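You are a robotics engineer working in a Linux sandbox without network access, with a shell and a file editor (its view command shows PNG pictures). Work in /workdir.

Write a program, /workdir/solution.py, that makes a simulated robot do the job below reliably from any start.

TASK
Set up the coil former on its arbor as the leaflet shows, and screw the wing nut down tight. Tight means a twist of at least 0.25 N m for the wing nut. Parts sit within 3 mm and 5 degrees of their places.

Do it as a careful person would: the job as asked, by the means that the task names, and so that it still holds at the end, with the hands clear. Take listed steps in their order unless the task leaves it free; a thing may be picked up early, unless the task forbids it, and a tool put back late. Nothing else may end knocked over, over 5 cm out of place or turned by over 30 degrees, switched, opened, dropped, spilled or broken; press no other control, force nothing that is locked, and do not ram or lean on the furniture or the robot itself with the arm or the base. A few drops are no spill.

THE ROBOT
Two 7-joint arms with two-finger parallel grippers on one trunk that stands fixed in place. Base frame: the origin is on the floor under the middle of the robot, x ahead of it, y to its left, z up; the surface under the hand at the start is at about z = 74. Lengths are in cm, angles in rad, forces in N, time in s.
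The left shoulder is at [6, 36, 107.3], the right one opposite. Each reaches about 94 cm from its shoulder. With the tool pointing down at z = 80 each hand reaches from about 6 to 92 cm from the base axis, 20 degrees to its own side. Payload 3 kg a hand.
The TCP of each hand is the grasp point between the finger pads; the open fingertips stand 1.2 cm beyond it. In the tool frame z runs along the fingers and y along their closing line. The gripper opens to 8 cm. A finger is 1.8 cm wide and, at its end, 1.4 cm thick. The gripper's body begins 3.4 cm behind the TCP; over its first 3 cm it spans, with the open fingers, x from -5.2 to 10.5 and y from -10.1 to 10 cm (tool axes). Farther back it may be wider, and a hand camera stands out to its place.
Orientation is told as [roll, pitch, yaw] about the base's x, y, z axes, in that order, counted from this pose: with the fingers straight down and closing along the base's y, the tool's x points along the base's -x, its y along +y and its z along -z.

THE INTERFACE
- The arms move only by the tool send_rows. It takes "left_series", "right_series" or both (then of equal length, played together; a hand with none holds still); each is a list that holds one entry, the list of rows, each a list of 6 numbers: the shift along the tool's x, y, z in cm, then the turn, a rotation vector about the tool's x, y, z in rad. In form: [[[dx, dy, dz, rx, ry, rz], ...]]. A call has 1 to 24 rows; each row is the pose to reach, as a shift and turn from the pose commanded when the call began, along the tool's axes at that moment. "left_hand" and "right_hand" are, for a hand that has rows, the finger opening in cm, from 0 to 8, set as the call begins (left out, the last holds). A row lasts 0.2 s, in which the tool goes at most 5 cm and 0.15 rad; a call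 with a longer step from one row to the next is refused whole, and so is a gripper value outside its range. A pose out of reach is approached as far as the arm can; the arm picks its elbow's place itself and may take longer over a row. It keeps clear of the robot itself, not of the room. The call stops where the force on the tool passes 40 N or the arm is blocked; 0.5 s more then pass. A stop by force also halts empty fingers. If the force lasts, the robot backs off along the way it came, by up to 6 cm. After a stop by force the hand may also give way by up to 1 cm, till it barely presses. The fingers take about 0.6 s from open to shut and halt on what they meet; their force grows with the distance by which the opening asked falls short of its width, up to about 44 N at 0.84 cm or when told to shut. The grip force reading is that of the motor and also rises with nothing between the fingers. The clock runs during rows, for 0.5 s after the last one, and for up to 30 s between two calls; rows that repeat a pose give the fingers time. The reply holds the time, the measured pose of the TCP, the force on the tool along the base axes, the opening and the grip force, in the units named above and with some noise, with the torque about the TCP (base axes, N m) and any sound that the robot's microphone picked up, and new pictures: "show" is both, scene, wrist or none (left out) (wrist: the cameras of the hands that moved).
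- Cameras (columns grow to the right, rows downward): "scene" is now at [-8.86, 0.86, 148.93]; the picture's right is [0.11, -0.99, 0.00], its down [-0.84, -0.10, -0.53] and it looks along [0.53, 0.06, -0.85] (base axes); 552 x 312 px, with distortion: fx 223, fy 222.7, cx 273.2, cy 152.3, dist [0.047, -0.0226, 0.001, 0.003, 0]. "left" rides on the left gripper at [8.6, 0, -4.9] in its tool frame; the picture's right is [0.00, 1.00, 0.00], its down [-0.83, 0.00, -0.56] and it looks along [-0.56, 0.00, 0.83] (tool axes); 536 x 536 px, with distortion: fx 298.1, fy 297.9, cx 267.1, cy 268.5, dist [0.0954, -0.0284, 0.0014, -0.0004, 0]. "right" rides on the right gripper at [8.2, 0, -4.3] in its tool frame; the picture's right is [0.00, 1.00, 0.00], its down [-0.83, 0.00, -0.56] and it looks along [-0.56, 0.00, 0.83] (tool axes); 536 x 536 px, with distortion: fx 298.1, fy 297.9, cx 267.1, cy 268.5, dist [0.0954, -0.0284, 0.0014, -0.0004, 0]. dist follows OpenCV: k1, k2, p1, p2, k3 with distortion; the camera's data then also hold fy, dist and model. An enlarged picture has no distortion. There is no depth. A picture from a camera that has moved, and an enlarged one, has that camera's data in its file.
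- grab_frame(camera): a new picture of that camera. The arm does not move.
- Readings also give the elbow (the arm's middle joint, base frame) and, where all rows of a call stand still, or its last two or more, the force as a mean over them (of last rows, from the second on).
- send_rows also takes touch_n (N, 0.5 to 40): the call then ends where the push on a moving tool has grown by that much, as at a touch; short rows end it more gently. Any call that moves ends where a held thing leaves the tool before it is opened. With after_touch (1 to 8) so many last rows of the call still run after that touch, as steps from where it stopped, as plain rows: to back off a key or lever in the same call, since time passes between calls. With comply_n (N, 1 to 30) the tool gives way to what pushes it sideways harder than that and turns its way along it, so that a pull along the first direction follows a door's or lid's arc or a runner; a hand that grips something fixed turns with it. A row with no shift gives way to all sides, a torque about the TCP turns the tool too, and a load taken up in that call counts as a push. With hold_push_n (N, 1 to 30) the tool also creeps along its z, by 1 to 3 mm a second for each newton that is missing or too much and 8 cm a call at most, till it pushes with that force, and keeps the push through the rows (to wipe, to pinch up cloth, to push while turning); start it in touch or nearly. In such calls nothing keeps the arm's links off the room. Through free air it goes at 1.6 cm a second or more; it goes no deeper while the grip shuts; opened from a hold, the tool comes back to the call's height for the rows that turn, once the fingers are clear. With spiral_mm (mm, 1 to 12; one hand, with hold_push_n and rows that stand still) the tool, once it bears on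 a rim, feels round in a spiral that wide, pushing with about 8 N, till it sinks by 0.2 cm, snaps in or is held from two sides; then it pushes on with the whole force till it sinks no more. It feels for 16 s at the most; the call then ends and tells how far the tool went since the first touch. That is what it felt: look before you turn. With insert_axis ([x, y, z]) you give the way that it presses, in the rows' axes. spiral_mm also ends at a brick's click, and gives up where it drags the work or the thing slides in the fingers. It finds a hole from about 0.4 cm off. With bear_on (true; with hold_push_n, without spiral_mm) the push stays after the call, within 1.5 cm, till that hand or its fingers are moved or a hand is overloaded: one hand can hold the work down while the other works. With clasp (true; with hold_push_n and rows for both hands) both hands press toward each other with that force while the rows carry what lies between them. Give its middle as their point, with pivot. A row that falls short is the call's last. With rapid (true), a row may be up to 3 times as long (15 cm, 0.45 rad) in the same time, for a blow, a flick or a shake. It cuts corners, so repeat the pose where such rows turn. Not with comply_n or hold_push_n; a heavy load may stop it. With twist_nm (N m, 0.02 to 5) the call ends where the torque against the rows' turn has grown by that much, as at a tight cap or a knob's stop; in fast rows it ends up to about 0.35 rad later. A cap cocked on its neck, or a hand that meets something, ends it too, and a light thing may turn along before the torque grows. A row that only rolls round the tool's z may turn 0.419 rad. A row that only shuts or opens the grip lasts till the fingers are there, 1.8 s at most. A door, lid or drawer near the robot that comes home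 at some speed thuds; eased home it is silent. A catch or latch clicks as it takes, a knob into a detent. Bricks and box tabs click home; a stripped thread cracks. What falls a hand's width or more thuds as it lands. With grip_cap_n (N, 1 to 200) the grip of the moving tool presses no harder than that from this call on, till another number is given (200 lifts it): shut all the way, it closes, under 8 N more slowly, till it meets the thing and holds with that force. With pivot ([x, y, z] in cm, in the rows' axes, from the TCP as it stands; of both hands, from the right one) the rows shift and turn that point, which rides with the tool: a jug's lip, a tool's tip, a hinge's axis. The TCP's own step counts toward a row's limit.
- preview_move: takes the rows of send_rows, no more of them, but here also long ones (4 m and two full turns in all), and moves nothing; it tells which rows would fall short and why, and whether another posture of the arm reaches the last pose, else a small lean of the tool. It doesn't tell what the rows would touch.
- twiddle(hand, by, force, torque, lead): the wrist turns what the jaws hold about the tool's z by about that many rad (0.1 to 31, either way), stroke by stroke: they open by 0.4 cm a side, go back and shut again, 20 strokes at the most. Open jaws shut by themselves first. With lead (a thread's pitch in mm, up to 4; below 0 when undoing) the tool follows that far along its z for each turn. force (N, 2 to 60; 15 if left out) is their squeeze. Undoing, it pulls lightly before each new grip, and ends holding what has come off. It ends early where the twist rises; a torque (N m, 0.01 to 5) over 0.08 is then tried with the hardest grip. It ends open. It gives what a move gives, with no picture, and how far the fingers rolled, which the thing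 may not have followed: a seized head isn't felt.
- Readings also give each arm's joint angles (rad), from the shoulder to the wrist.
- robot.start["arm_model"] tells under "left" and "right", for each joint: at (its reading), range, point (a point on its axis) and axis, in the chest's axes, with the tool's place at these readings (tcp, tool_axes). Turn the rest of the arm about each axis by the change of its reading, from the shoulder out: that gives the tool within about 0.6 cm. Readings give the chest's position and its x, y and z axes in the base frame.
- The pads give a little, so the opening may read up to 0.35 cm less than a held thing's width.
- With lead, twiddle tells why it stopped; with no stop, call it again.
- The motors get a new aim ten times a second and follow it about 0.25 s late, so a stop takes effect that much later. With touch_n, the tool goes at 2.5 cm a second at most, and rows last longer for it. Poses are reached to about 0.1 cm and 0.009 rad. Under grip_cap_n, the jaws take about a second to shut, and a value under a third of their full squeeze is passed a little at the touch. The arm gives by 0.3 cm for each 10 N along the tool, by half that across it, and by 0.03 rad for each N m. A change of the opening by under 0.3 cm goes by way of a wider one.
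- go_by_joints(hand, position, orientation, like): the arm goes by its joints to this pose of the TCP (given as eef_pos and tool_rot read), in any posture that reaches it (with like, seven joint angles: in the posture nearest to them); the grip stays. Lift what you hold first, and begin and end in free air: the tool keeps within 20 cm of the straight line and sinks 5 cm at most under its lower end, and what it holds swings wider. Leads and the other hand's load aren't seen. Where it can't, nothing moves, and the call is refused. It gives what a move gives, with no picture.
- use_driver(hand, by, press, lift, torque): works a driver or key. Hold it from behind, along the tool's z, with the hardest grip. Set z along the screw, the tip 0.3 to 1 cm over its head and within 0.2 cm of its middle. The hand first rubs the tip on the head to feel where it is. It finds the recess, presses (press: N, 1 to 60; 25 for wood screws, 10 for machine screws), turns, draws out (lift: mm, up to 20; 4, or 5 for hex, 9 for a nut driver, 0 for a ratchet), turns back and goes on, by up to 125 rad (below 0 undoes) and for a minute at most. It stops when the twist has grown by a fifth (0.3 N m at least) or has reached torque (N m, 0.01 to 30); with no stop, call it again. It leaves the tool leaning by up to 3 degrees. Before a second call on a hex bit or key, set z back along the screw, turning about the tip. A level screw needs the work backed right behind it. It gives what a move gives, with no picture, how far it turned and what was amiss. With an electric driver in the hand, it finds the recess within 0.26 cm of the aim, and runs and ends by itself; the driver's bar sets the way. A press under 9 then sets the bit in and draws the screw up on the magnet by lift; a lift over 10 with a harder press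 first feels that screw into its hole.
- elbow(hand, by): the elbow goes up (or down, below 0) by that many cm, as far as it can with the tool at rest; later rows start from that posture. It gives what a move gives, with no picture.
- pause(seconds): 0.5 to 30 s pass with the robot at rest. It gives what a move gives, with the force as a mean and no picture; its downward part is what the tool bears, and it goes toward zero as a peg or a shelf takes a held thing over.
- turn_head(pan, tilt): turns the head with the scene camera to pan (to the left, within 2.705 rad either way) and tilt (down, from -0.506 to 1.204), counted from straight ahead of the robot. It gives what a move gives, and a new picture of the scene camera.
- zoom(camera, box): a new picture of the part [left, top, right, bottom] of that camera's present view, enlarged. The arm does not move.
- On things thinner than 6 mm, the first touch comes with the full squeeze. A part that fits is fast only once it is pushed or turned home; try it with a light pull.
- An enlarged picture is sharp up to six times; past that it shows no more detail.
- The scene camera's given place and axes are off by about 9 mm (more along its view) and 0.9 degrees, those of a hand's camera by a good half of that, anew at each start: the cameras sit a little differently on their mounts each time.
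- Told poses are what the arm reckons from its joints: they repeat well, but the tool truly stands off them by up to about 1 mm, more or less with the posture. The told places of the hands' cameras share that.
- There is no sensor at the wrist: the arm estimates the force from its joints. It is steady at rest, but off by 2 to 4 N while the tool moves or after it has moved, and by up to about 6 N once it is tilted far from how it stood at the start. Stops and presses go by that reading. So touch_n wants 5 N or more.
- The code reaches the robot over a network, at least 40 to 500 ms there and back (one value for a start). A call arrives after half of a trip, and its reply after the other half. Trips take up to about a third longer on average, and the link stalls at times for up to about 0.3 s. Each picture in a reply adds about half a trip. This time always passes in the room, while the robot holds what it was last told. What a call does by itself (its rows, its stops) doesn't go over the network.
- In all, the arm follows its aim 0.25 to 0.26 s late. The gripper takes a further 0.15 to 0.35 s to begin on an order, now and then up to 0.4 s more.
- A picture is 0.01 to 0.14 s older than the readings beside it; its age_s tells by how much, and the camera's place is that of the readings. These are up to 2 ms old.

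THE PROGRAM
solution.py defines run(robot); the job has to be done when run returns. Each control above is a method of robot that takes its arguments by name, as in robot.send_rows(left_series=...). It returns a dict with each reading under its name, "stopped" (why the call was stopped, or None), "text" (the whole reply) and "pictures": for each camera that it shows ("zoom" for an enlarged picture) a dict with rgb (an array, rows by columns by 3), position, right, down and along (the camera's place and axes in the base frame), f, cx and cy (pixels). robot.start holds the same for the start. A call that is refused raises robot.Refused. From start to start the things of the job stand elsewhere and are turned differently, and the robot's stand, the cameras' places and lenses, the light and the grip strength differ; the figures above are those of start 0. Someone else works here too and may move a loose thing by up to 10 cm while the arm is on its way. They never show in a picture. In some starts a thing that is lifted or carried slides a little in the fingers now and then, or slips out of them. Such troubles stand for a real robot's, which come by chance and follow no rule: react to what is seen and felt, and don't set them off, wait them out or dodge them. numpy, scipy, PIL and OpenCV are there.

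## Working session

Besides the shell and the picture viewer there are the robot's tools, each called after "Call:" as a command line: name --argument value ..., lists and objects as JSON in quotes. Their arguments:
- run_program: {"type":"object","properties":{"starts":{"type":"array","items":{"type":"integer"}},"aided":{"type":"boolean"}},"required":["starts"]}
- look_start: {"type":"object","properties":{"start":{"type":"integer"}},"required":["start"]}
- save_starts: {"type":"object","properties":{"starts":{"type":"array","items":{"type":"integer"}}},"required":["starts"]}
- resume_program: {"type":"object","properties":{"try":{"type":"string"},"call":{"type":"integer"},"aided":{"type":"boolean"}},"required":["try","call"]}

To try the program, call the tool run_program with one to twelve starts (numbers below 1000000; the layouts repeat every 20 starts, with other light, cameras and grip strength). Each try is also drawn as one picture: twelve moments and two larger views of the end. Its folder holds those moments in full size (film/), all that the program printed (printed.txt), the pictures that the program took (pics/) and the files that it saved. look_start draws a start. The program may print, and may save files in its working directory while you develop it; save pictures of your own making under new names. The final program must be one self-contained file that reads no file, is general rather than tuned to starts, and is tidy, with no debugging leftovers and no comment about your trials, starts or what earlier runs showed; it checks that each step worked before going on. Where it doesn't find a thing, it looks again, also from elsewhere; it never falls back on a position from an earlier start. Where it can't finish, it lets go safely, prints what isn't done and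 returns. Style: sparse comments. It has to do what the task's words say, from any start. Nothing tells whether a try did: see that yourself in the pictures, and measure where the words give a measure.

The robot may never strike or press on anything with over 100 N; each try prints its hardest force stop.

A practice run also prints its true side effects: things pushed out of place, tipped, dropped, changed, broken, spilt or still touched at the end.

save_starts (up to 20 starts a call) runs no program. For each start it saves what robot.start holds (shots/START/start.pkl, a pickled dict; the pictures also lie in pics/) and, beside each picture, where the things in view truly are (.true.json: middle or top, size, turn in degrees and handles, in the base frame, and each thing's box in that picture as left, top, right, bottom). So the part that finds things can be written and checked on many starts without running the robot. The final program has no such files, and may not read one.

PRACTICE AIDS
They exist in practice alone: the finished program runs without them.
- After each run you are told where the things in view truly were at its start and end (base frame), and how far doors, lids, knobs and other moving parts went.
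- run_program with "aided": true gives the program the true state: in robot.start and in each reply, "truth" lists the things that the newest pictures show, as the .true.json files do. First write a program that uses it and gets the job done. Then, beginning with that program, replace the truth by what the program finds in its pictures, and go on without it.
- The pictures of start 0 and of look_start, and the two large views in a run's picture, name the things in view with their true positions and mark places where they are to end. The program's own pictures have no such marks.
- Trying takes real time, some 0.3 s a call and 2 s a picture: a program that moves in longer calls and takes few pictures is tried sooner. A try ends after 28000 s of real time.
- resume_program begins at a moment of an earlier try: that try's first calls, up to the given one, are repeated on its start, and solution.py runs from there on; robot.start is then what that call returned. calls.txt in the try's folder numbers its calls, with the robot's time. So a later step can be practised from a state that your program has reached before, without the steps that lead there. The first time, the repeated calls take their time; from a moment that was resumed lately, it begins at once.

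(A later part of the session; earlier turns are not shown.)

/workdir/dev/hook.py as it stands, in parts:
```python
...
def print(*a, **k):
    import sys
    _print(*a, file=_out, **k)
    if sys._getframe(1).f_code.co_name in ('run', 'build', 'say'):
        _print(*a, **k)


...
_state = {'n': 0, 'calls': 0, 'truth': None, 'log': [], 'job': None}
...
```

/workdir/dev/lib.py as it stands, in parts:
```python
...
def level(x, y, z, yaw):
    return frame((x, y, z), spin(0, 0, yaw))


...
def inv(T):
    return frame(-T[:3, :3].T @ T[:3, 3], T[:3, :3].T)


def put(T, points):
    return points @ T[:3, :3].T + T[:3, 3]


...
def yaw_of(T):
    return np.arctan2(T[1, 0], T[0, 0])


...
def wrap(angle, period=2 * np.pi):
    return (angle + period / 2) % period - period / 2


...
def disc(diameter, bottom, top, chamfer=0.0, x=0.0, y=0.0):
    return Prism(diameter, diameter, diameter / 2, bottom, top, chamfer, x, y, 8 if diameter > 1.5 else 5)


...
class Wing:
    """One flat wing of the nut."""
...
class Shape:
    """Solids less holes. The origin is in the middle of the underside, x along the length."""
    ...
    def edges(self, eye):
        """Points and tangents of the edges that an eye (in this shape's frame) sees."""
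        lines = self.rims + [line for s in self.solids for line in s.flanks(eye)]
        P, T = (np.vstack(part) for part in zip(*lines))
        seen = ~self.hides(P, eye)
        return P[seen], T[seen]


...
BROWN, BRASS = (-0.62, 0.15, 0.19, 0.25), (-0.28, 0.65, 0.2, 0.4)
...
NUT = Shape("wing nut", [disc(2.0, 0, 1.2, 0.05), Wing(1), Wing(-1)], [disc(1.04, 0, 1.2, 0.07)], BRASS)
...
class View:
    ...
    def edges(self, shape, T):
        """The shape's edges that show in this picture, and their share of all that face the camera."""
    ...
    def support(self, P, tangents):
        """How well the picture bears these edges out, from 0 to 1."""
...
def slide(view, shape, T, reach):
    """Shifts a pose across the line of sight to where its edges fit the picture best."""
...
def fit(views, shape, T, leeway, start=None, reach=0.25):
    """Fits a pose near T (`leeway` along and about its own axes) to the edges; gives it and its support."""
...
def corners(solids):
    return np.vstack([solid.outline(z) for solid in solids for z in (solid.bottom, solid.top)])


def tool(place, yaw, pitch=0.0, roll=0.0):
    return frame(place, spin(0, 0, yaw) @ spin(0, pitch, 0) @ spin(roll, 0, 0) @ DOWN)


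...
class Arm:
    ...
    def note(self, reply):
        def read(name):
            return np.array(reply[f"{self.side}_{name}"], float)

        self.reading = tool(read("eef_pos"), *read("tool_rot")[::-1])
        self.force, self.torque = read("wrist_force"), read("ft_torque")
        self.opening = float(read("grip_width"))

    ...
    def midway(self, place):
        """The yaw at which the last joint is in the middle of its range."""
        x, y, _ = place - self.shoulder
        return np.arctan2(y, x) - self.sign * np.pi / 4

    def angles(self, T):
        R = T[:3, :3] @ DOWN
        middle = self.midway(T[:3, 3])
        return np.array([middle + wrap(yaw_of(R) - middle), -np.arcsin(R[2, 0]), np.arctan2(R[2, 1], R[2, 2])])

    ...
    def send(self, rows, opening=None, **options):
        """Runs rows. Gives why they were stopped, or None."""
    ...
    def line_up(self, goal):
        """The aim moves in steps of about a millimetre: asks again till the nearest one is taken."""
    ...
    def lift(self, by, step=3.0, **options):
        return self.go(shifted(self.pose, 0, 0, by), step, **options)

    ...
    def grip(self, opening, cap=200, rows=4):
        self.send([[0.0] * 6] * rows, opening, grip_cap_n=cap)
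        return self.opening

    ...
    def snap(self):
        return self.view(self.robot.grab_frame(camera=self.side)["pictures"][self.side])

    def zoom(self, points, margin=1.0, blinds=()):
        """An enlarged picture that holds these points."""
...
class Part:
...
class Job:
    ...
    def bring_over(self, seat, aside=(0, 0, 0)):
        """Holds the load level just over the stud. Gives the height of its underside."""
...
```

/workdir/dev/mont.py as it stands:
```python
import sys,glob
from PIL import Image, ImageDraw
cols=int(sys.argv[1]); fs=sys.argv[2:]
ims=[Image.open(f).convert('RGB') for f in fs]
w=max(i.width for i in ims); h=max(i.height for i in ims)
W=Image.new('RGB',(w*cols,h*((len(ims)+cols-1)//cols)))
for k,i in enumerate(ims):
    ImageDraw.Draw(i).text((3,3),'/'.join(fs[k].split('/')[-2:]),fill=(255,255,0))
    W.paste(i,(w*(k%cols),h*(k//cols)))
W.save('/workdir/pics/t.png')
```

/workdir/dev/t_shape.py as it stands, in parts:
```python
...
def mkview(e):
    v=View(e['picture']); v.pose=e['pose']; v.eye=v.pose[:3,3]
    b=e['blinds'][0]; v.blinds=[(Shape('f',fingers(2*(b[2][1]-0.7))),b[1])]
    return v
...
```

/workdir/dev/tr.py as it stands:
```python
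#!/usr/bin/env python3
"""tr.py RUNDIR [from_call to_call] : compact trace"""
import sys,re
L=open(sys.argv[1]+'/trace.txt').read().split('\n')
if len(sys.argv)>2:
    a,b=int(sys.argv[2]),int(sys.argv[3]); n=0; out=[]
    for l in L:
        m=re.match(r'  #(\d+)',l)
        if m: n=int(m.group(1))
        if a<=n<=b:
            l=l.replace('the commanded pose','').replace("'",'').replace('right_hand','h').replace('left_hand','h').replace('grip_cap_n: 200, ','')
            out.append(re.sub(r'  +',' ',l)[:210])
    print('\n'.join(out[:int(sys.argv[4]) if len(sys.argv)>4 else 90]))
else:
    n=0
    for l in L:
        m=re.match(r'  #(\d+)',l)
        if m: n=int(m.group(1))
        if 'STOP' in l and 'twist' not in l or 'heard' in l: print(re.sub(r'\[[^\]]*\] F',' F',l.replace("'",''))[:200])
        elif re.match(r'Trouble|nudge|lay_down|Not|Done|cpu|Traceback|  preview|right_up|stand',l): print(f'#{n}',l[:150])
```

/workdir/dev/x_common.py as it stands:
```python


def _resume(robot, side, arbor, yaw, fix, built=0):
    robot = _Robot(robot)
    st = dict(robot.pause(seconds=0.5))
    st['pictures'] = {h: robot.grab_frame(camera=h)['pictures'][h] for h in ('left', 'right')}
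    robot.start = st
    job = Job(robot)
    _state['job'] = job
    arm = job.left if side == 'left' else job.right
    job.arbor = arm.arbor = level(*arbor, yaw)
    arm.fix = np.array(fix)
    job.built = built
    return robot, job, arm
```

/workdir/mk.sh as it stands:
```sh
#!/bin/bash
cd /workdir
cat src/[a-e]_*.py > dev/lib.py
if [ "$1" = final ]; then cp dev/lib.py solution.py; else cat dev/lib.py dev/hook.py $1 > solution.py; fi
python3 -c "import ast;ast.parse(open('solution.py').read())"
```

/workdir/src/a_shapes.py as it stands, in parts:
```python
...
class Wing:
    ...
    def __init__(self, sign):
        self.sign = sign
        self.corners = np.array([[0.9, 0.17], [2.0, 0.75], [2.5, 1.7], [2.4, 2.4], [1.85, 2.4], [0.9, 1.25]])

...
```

```bash
cd /workdir && cat > dev/x3.py <<'EOF'


def run(robot):
    robot, job, arm = _resume(robot, 'right', (51.033, -1.164, 73.94), -1.5717, [0.004, -0.315, 0.22, 0.001, 0.001, 0.002], 6)
    arm.snap()
    job.load = Part(NUT, inv(arm.pose) @ arm.arbor @ level(0, 0, 11.68, np.pi))
    mid = arm.midway(arm.arbor[:3, 3])
    seat = level(*arm.arbor[:3, 3], mid + 2.0)
    job.bring_over(seat)
    arm.lift(-1.2, 0.15, touch_n=7)
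    def turn(a, rate, feed=0, **k):
        n = min(24, int(abs(a) / rate) + 1)
        return arm.send([[0, 0, feed * a * (i + 1) / n / 6.283, 0, 0, a * (i + 1) / n] for i in range(n)], **k)
    def look(z):
        G = [level(*arm.arbor[:2, 3], z, y) for y in np.arange(0, np.pi, np.pi / 16)]
        view = arm.zoom(put(G[0], NUT.cloud), 1.2)
        G.sort(key=lambda T: -slide(view, NUT, T, 0.2)[1])
        return fit([view], NUT, G[0], np.array([.1, .1, .4, .02, .02, .3]))[0]
    s = turn(2.0 + np.pi / 2, 0.25, hold_push_n=4, twist_nm=0.25)
    z = arm.arbor[2, 3] + 10.8
    for k in range(16):
        arm.grip(6.5)
        nut = look(z)
        z = nut[2, 3]
        yaw = mid + 1 + wrap(yaw_of(nut) - mid - 1, np.pi)
        T = tool([*nut[:2, 3], max(z, arm.arbor[2, 3] + 9.9) + 1.5], yaw)
        turn(arm.angles(arm.pose)[0] - yaw, 0.3)
        arm.line_up(T)
        arm.grip(0)
        s = turn(yaw - mid + np.pi / 2, 0.25 if z - arm.arbor[2, 3] > 10.15 else 0.13, 0.15, twist_nm=0.25)
        if s:
            break
    for k in range(10):
        look(z)
        turn(0.06, 0.02)
    arm.grip(6.5)
    arm.note(robot.pause(seconds=0.5))
    _pk.dump(_state['log'], open('log.pkl', 'wb'))
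EOF
./mk.sh "dev/x_common.py dev/x3.py"
```

```text
(no output)
```

Call:
resume_program --try "016_start7" --call 174 --aided true

```text
start 7: the program ran to its end; ended at 496 s after 110 calls; force stops 0; side effects: none; picture: runs/019_start7/film.png
truly, at the start (base frame, cm): former cheek middle [32.8, 16.8, 75.9], turned -92.0 degrees; large former block middle [46.2, -23.9, 74.8], turned 178.0 degrees; former cheek middle [41.6, 16.8, 75.9], turned -90.0 degrees; small former block middle [46.8, -15.7, 74.8], turned -29.0 degrees; former cheek middle [50.4, 16.8, 75.9], turned -88.0 degrees; clamp collar middle [57.8, -13.5, 74.5], turned 40.0 degrees; wing nut middle [37.2, -15.8, 75.2], turned -125.0 degrees; scrap tray middle [53.5, 38.0, 75.2], turned -90.0 degrees; clutch spindle middle [51.0, 52.3, 79.6], turned -90.0 degrees; cheek rest middle [41.6, 16.8, 74.8], turned -90.0 degrees; gear cover middle [51.0, 54.0, 79.8], turned -90.0 degrees; stripped gear middle [51.0, 54.7, 78.6], turned -90.0 degrees; coil former leaflet middle [72.4, 0.5, 87.3], turned -89.0 degrees; gearbox leaflet middle [73.4, 54.0, 87.3], turned -90.0 degrees
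truly, at the end (base frame, cm): former cheek middle [51.0, -1.0, 82.6], turned -90.0 degrees; large former block middle [51.0, -1.0, 79.5], turned -90.0 degrees; former cheek middle [51.0, -1.0, 80.5], turned -90.0 degrees; former cheek middle [51.0, -1.0, 78.4], turned -90.0 degrees; clamp collar middle [51.0, -1.0, 83.4], turned 144.0 degrees; wing nut middle [51.0, -1.0, 85.1], turned -65.0 degrees; coil former leaflet middle [72.4, 0.5, 87.3], turned -89.0 degrees; cheek rest middle [41.6, 16.8, 74.8], turned -90.0 degrees; gear cover middle [51.0, 54.0, 79.8], turned -90.0 degrees; clutch spindle middle [51.0, 52.3, 79.6], turned -90.0 degrees; stripped gear middle [51.0, 54.7, 78.6], turned -90.0 degrees; scrap tray middle [53.5, 38.0, 75.2], turned -90.0 degrees; new gear middle [52.0, 68.5, 77.0], turned -90.0 degrees; gear block middle [52.0, 68.5, 74.9], turned -90.0 degrees
```

```bash
cd /workdir && dev/tr.py runs/019_start7 12 180 300 | grep -E 'look|twist| n4 ->|heard' | sed 's/tilt \([0-9.]*\) moved .* err/err/' | cut -c1-150; tail -3 runs/019_start7/trace.txt | cut -c1-170
```

```text
 #14 t301.5 r n15 {hold_push_n: 4, twist_nm: 0.25} -> [-0.1 0.07 12.14] [0.009, 0.0, -0.125] F[1.1, 0.5, 4.3] Mz 0.1 w1.94 g26.4 
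 f002_look_wing sup 0.62 [ 0.038 -0.075 10.798] yaw -1.963 err [-0.04 -0.2 0.04] yaw -16.5 truetilt 0
 #21 t314.5 r n12 {twist_nm: 0.25} -> [-0.08 0.16 12.13] [0.007, -0.002, -0.136] F[4.1, -1.8, 2.0] Mz 0.1 w1.9 g25.6 
 f003_look_wing sup 0.80 [ 0.026 -0.031 10.718] yaw 1.734 err [-0.01 -0.18 0.06] yaw 0.3 truetilt 0
 #27 t327.9 r n14 {twist_nm: 0.25} -> [-0.1 0.12 12.1 ] [-0.002, 0.0, -0.142] F[4.0, -4.1, 0.7] Mz 0.03 w1.94 g26.0 
 f004_look_wing sup 0.64 [ 0.02 -0.054 10.668] yaw -1.952 err [-0.02 -0.18 0.11] yaw -14.9 truetilt 0
 #33 t340.7 r n12 {twist_nm: 0.25} -> [-0.07 0.17 12.03] [0.0, -0.005, -0.136] F[5.8, -2.1, 0.6] Mz 0.04 w1.92 g26.0 
 f005_look_wing sup 0.80 [ 0.023 -0.047 10.571] yaw 1.698 err [-0.02 -0.18 0.01] yaw 0.2 truetilt 0
 #39 t354.2 r n14 {twist_nm: 0.25} -> [-0.09 0.11 11.97] [-0.001, 0.0, -0.136] F[2.6, -2.2, 1.3] Mz 0.12 w1.94 g25.6 
 f006_look_wing sup 0.64 [ 0.003 -0.071 10.528] yaw -1.948 err [-0.04 -0.17 0.07] yaw -14.6 truetilt 0
 #45 t366.9 r n12 {twist_nm: 0.25} -> [-0.08 0.19 11.9 ] [-0.004, -0.004, -0.143] F[4.3, -1.1, 0.5] Mz 0.11 w1.92 g26.2 
 f007_look_wing sup 0.77 [-0.013 -0.048 10.419] yaw 1.713 err [-0.02 -0.14 0.06] yaw 0.1 truetilt 0
 #50 t380.8 r n14 {twist_nm: 0.25} -> [-0.11 0.12 11.8 ] [0.002, -0.003, -0.14] F[4.7, -1.7, 0.4] Mz 0.07 w1.94 g25.5 
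 f008_look_wing sup 0.63 [ 0.008 -0.071 10.339] yaw -1.944 err [-0.04 -0.17 0.08] yaw -14.4 truetilt 0
 #57 t397.2 r n12 {twist_nm: 0.25} -> [-0.08 0.16 11.71] [-0.002, 0.0, -0.127] F[5.1, -2.4, 0.5] Mz 0.11 w1.92 g25.9 
 f009_look_wing sup 0.78 [-0.003 -0.064 10.265] yaw 1.704 err [-0.04 -0.15 0. ] yaw -0.4 truetilt 0
 #64 t412.6 r n14 {twist_nm: 0.25} -> [-0.09 0.13 11.62] [0.0, -0.007, -0.122] F[7.2, -2.3, 0.8] Mz 0.13 w1.94 g25.8 
 f010_look_wing sup 0.61 [ 0. -0.088 10.202] yaw -1.768 err [-0.07 -0.14 0.04] yaw -5.4 truetilt 0
 #69 t425.1 r n13 {twist_nm: 0.25} -> [-0.08 0.17 11.58] [0.0, -0.005, -0.136] F[5.1, 2.3, 0.2] Mz 0.08 w1.94 g26.1 
 f011_look_wing sup 0.80 [-0.011 -0.089 10.14 ] yaw 1.564 err [-0.06 -0.15 0.08] yaw -0.4 truetilt 0
 #75 t441.9 r n24 {twist_nm: 0.25} -> [-0.07 0.16 11.48] [0.002, -0.005, -0.138] F[5.3, 0.1, 1.3] Mz 0.11 w1.94 g25.7 
 f012_look_wing sup 0.61 [-0.008 -0.075 10.054] yaw -1.940 err [-0.05 -0.16 -0.01] yaw -16.2 truetilt 0
 #82 t459.0 r n23 {twist_nm: 0.25} -> [-0.09 0.12 11.43] [-0.004, -0.002, -0.133] F[3.5, 0.4, 1.6] Mz 0.11 w1.9 g25.7 
 f013_look_wing sup 0.75 [ 0.016 -0.034 9.952] yaw 1.730 err [-0.01 -0.17 -0.01] yaw 0.1 truetilt 0
 #88 t472.1 r n24 {twist_nm: 0.25} -> [-0.16 0.04 11.37] [-0.002, 0.001, 1.595] F[1.7, -1.8, 1.5] Mz 0.08 w1.94 g26.0 STOP stopped in row 13 (right ha
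 f014_look_wing sup 0.56 [0.038 0.005 9.962] yaw 1.913 err [ 0.03 -0.2 0. ] yaw 69.5 truetilt 0
 #90 t474.2 r n4 -> [-0.14 0.03 11.37] [-0.003, 0.002, 1.557] F[0.6, -3.4, 1.9] Mz 0.57 w1.96 g26.4 
 f015_look_wing sup 0.62 [ 0.05 -0.034 9.954] yaw -1.783 err [-0. -0.22 -0.01] yaw 38.8 truetilt 0
 #92 t476.2 r n4 -> [-0.12 0.02 11.37] [-0.005, 0.003, 1.515] F[0.7, -3.4, 1.5] Mz 1.33 w2.02 g26.0 
 f016_look_wing sup 0.62 [ 0.022 -0.021 9.95 ] yaw 1.651 err [ 0.01 -0.19 -0.01] yaw 55.5 truetilt 0
 #94 t478.3 r n4 -> [-0.16 -0.01 11.37] [-0.007, 0.005, 1.466] F[2.0, -4.8, 1.2] Mz 1.38 w2.16 g26.3 
 f017_look_wing sup 0.65 [ 0.033 -0.025 9.971] yaw -1.695 err [ 0. -0.2 0.01] yaw 43.8 truetilt 0
 #96 t480.3 r n4 -> [-0.22 -0.03 11.35] [-0.007, 0.003, 1.414] F[-0.1, -2.8, 0.7] Mz 1.6 w2.31 g26.4 
 f018_look_wing sup 0.71 [ 0.013 -0.029 9.951] yaw -2.503 err [-0.01 -0.18 -0.01] yaw -1.5 truetilt 0
 #98 t482.4 r n4 -> [-0.23 -0.04 11.35] [-0.003, 0.003, 1.358] F[-0.7, -2.5, 0.9] Mz 1.73 w2.48 g26.0 
 f019_look_wing sup 0.70 [ 0.02 -0.021 9.934] yaw -2.544 err [ 0.01 -0.19 -0.03] yaw -2.8 truetilt 0
 #100 t484.5 r n4 -> [-0.23 -0.03 11.34] [-0.006, 0.003, 1.302] F[-0.9, -2.6, 1.6] Mz 1.98 w2.55 g26.6 
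 f020_look_wing sup 0.72 [ 0.017 -0.014 9.957] yaw -2.557 err [ 0.01 -0.18 -0. ] yaw -1.6 truetilt 0
 #102 t486.5 r n4 -> [-0.25 -0.04 11.34] [-0.006, 0.003, 1.248] F[-1.0, -3.2, 0.6] Mz 2.02 w2.64 g26.2 
 f021_look_wing sup 0.71 [ 0.03 -0.022 9.937] yaw -2.585 err [ 0. -0.2 -0.02] yaw -0.2 truetilt 0
 #104 t488.6 r n4 -> [-0.27 -0.04 11.34] [-0.005, 0.005, 1.189] F[-2.2, -3.1, 1.8] Mz 2.16 w2.7 g25.8 
 f022_look_wing sup 0.73 [ 0.068 -0.035 9.957] yaw -2.619 err [-0.01 -0.23 -0. ] yaw -0.1 truetilt 0
 #106 t490.7 r n4 -> [-0.25 -0.01 11.34] [-0.006, 0.002, 1.129] F[-1.4, -3.2, 1.7] Mz 2.39 w2.79 g26.0 
 f023_look_wing sup 0.77 [ 0.026 -0.039 9.951] yaw -2.675 err [-0.02 -0.19 -0.01] yaw -0.3 truetilt 0
 #108 t492.8 r n4 -> [-0.27 -0.01 11.33] [-0.007, 0.004, 1.071] F[-1.4, -2.9, 1.4] Mz 2.33 w2.86 g25.6 
  #108 t492.8 r n4  -> [-0.27 -0.01 11.33] [-0.007, 0.004, 1.071] F[-1.4, -2.9, 1.4] Mz 2.33 w2.86 g25.6  
  #109 t494.7 r n4 {'grip_cap_n': 200, 'right_hand': 6.5} -> [-0.22  0.05 11.33] [-0.003, -0.005, 0.996] F[0.5, -0.2, 0.8] Mz 0.05 w6.48 g0.1  
  #110 t496.0 r n0 {'seconds': 0.5} -> [-0.22  0.05 11.33] [-0.004, -0.005, 0.998] F[0.5, -0.2, 0.7] Mz 0.04 w6.48 g0.2  
```

```bash
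cd /workdir && python3 dev/mont.py 3 runs/019_start7/f003_look_wing.png runs/019_start7/f004_look_wing.png runs/019_start7/f023_look_wing.png runs/015_start4/f124_lying_wing.png runs/015_start4/f125_lying_wing.png runs/015_start4/f118_lying_wing.png; cat dev/t_shape.py | head -30
```

```text
import sys,glob,pickle,time; sys.path.insert(0,'dev')
from lib import *
np.set_printoptions(precision=3,suppress=True,linewidth=200)
L=pickle.load(open('runs/011_start4/log.pkl','rb'))
def mkview(e):
    v=View(e['picture']); v.pose=e['pose']; v.eye=v.pose[:3,3]
    b=e['blinds'][0]; v.blinds=[(Shape('f',fingers(2*(b[2][1]-0.7))),b[1])]
    return v
if __name__=='__main__':
  for sh in (CHEEK,LARGE,SMALL,COLLAR):
    for e in [e for e in L if e['shape']==sh.name and 'held' in e['name']][:3]:
        v=mkview(e); T=e['S']; eye=put(inv(T),v.eye); line=e['name']+' '
        for k,(P,t) in enumerate(sh.rims):
            seen=~sh.hides(P,eye)&~v.blinds[0][0].hides(put(inv(v.blinds[0][1])@T,P),put(inv(v.blinds[0][1]),v.eye))
            P,t=P[seen],t[seen]
            if len(P)<5: continue
            W=put(T,P); m=v.match(W,t@T[:3,:3].T,1.5); r=((m[0]-v.project(W))*m[1]).sum(1)
            out=np.c_[t[:,1],-t[:,0],0*t[:,0]]
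            g=((v.project(put(T,P+0.01*out))-v.project(W))*m[1]).sum(1)/0.01
            ok=m[2]>0.4
            if ok.sum()>4: line+=f' [{k}] {np.median(r[ok]/g[ok]):+.3f}({ok.sum()})'
        print(line)
```

View /workdir/pics/t.png

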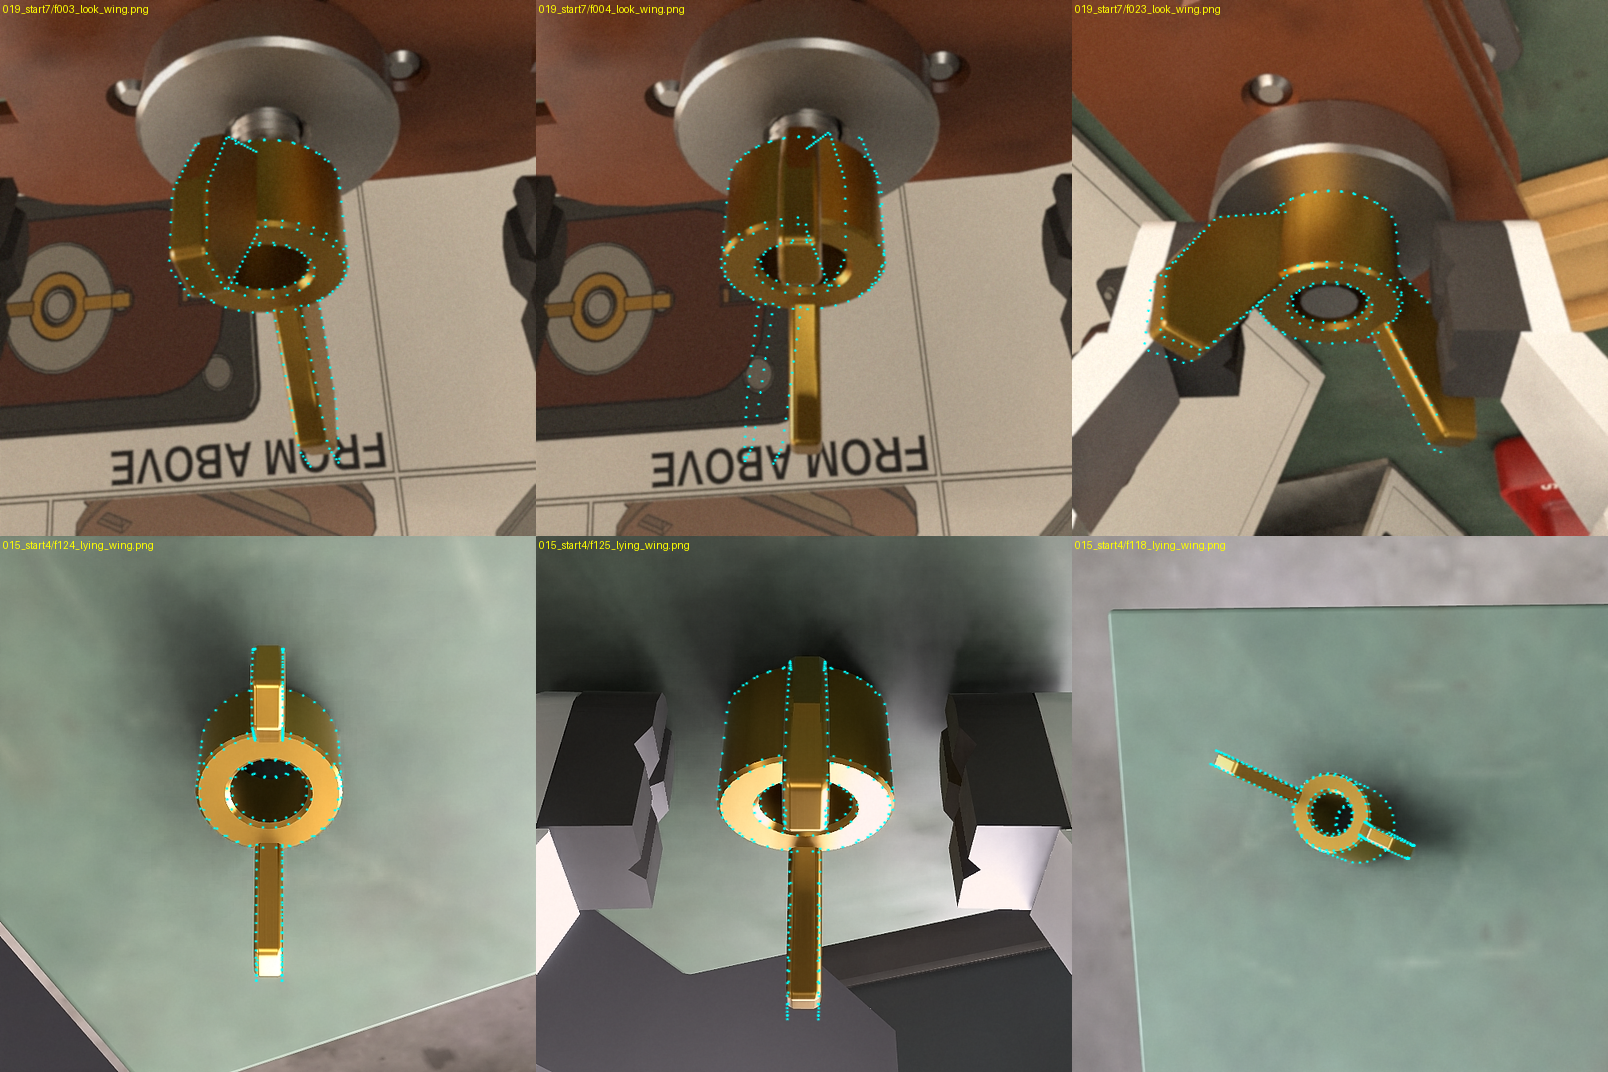

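```bash
cd /workdir && cat > dev/t_nut.py <<'EOF'
import sys,pickle; sys.path.insert(0,'dev')
from t_shape import *
import lib
E=[]
for r in ('019_start7','018_start7','015_start4','016_start7'):
    E+=[e for e in pickle.load(open(f'runs/{r}/log.pkl','rb')) if e['shape']=='wing nut' and e['support']>0.69]
E=E[::max(1,len(E)//22)]
V=[mkview(e) for e in E]; S=[e['S'] for e in E]; print(len(E))
def make(p):
    ws=[Wing(1),Wing(-1)]
    for w in ws: w.corners=p[:12].reshape(6,2); w.HALF=p[12]
    return Shape('n',[disc(p[13],0,p[14],p[15]),*ws],[disc(p[16],0,p[14],p[17])],BRASS)
def score(p):
    sh=make(p); o=[]
    for v,T in zip(V,S):
        P,t,_=v.edges(sh,T); o.append(v.support(put(T,P),t@T[:3,:3].T))
    return np.mean(o)
p=np.r_[Wing(1).corners.ravel(),.18,2,1.2,.05,1.04,.07]
for step in (0.06,0.04,0.02):
    sh=make(p); S=[fit([v],sh,T,np.array([.3,.3,.3,.01,.01,.1]))[0] for v,T in zip(V,S)]
    best=score(p)
    for k in range(15):
        for d in (step,-step):
            while True:
                q=p.copy(); q[k]+=d*(1 if k<12 else .25); s=score(q)
                if s>best+3e-4: p,best=q,s
                else: break
    print(step,round(best,3),p)
EOF
timeout 550 python3 dev/t_nut.py
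```

```text
24
0.06 0.794 [0.9  0.17 2.   0.75 2.5  1.64 2.34 2.28 1.85 2.4  0.9  1.25 0.18 2.   1.2  0.05 1.04 0.07]
0.04 0.8 [0.9  0.17 2.   0.75 2.5  1.64 2.34 2.28 1.85 2.4  0.9  1.25 0.18 2.   1.2  0.05 1.04 0.07]
0.02 0.805 [0.92  0.17  2.    0.75  2.5   1.64  2.34  2.26  1.83  2.38  0.9   1.25  0.185 2.    1.2   0.05  1.04  0.07 ]
```

```bash
cd /workdir && sed -i 's/\[2.5, 1.7\], \[2.4, 2.4\], \[1.85, 2.4\]/[2.5, 1.64], [2.34, 2.27], [1.84, 2.39]/' src/a_shapes.py && grep -hE 'sighting|calibrated' runs/016_start7/trace.txt runs/016_start11/trace.txt | cut -c1-140; grep -E 'in_hand_|on_arbor_' runs/016_start7/trace.txt | sed 's/moved .* err/err/' | cut -c1-140; python3 dev/mont.py 4 runs/016_start7/f00[2-5]_*.png
```

```text
    f001_sighting_arbor sup 0.70 [51.39  -1.183 74.209] yaw -1.571 moved [-0.06 -0.11  0.21] [ 0.004 -0.001 -0.   ]
    f002_sighting_arbor sup 0.69 [-0.113 -0.646  0.232] yaw 0.002 tilt 0.001 moved [-0.11 -0.65  0.23] [ 0.001 -0.     0.002]
    f003_sighting_arbor sup 0.64 [-0.175 -0.39   0.275] yaw 0.001 tilt 0.004 moved [-0.17 -0.39  0.27] [ 0.004 -0.     0.001]
    f004_sighting_arbor sup 0.72 [-0.254 -0.127  0.154] yaw 0.001 tilt 0.003 moved [-0.25 -0.13  0.15] [0.003 0.001 0.001]
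    f005_sighting_arbor sup 0.64 [ 0.014 -0.201  0.338] yaw 0.001 tilt 0.002 moved [ 0.01 -0.2   0.34] [ 0.002 -0.001  0.001]
  calibrated [51.033 -1.164 73.94 ] -1.5717 [ 0.004 -0.315  0.22   0.001  0.001  0.002] 0.63
    f006_sighting_arbor sup 0.81 [-0.673  0.452  0.283] yaw 0.009 tilt 0.009 moved [-0.67  0.45  0.28] [-0.003  0.008  0.009]
    f007_sighting_arbor sup 0.78 [-0.863 -0.236  0.009] yaw 0.002 tilt 0.012 moved [-0.86 -0.24  0.01] [-0.011  0.003  0.002]
    f008_sighting_arbor sup 0.86 [-0.259 -0.681  0.289] yaw 0.009 tilt 0.011 moved [-0.26 -0.68  0.29] [-0.006 -0.009  0.009]
    f009_sighting_arbor sup 0.74 [ 0.441 -0.619  0.018] yaw 0.003 tilt 0.015 moved [ 0.44 -0.62  0.02] [ 0.003 -0.014  0.003]
  calibrated [51.039 -1.066 73.912] -1.5756 [0.269 0.559 0.383 0.002 0.008 0.014] 0.74
    f001_sighting_arbor sup 0.75 [56.339 -1.612 72.818] yaw -1.568 moved [ 0.05  0.06 -1.18] [-0.002 -0.009  0.003]
    f002_sighting_arbor sup 0.74 [-1.144 -0.373 -1.169] yaw 0.000 tilt 0.010 moved [-1.14 -0.37 -1.17] [0.005 0.009 0.   ]
    f003_sighting_arbor sup 0.68 [-1.445 -0.001 -0.95 ] yaw -0.004 tilt 0.009 moved [-1.44 -0.   -0.95] [ 0.009 -0.    -0.004]
    f004_sighting_arbor sup 0.79 [-0.463  0.285 -1.207] yaw 0.000 tilt 0.009 moved [-0.46  0.29 -1.21] [ 0.006 -0.007  0.   ]
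    f005_sighting_arbor sup 0.70 [-0.03   0.437 -0.956] yaw -0.004 tilt 0.009 moved [-0.03  0.44 -0.96] [-0.004 -0.008 -0.004]
  calibrated [56.107 -1.015 73.926] -1.5681 [ 0.231 -0.174 -1.144 -0.002  0.009  0.002] 0.72
    f006_sighting_arbor sup 0.75 [ 0.055  0.223 -0.54 ] yaw 0.003 tilt 0.009 moved [ 0.05  0.22 -0.54] [0.008 0.005 0.003]
    f007_sighting_arbor sup 0.75 [-0.005  0.156 -0.551] yaw 0.002 tilt 0.011 moved [-0.    0.16 -0.55] [-0.001  0.011  0.002]
    f008_sighting_arbor sup 0.82 [-0.385 -0.072 -0.514] yaw 0.003 tilt 0.009 moved [-0.39 -0.07 -0.51] [-0.007  0.005  0.003]
    f009_sighting_arbor sup 0.71 [-0.27  -0.076 -0.575] yaw 0.001 tilt 0.009 moved [-0.27 -0.08 -0.57] [-0.008 -0.005  0.001]
  calibrated [56.051 -0.943 73.892] -1.5663 [-0.257  0.06  -0.471 -0.009  0.002  0.001] 0.70
    f023_in_hand_cheek sup 0.76 [ 0.106  0.042 12.038] yaw 3.140 tilt 0.003 err [-0.02 -0.17 -0.  ] yaw -0.4 truetilt 0
    f024_on_arbor_cheek sup 0.70 [ 0.106 -0.023  4.352] yaw -3.135 tilt 0.010 err [ 0.02 -0.17  0.11] yaw 0.1 truetilt 0
    f027_in_hand_large sup 0.85 [ 0.254  0.071 12.043] yaw -3.130 tilt 0.013 err [ 0.01 -0.21 -0.05] yaw 0.4 truetilt 1
    f028_on_arbor_large sup 0.75 [0.107 0.007 4.774] yaw -3.135 tilt 0.003 err [ 0.04 -0.17 -0.01] yaw 0.1 truetilt 0
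    f031_in_hand_cheek sup 0.77 [ 0.079  0.043 12.079] yaw -3.131 tilt 0.004 err [-0.02 -0.14  0.04] yaw 0.3 truetilt 0
    f032_on_arbor_cheek sup 0.69 [0.113 0.013 6.403] yaw -3.131 tilt 0.003 err [ 0.05 -0.18  0.07] yaw 0.3 truetilt 0
    f035_in_hand_small sup 0.85 [ 0.104 -0.013 12.197] yaw 3.141 tilt 0.012 err [ 0.02 -0.16  0.01] yaw -0.3 truetilt 1
    f036_on_arbor_small sup 0.78 [0.106 0.024 6.941] yaw -3.140 tilt 0.002 err [ 0.06 -0.17  0.05] yaw -0.2 truetilt 0
    f039_in_hand_cheek sup 0.76 [-0.019  0.05  12.182] yaw -3.133 tilt 0.005 err [-0.01 -0.15 -0.06] yaw 0.2 truetilt 0
    f040_on_arbor_cheek sup 0.71 [0.108 0.026 8.505] yaw -3.133 tilt 0.005 err [ 0.06 -0.17  0.07] yaw 0.2 truetilt 0
    f043_in_hand_collar sup 0.80 [ 0.246  0.042 12.156] yaw -3.142 tilt 0.005 err [-0.02 -0.21 -0.03] yaw -54.3 truetilt 0
    f044_on_arbor_collar sup 0.86 [ 0.079 -0.028  8.989] yaw -3.138 tilt 0.006 err [ 0.01 -0.14  0.  ] yaw -54.1 truetilt 0
    f047_in_hand_wing sup 0.74 [ 0.239  0.086 12.221] yaw -3.131 tilt 0.017 err [ 0.   -0.2   0.03] yaw 0.3 truetilt 0
```

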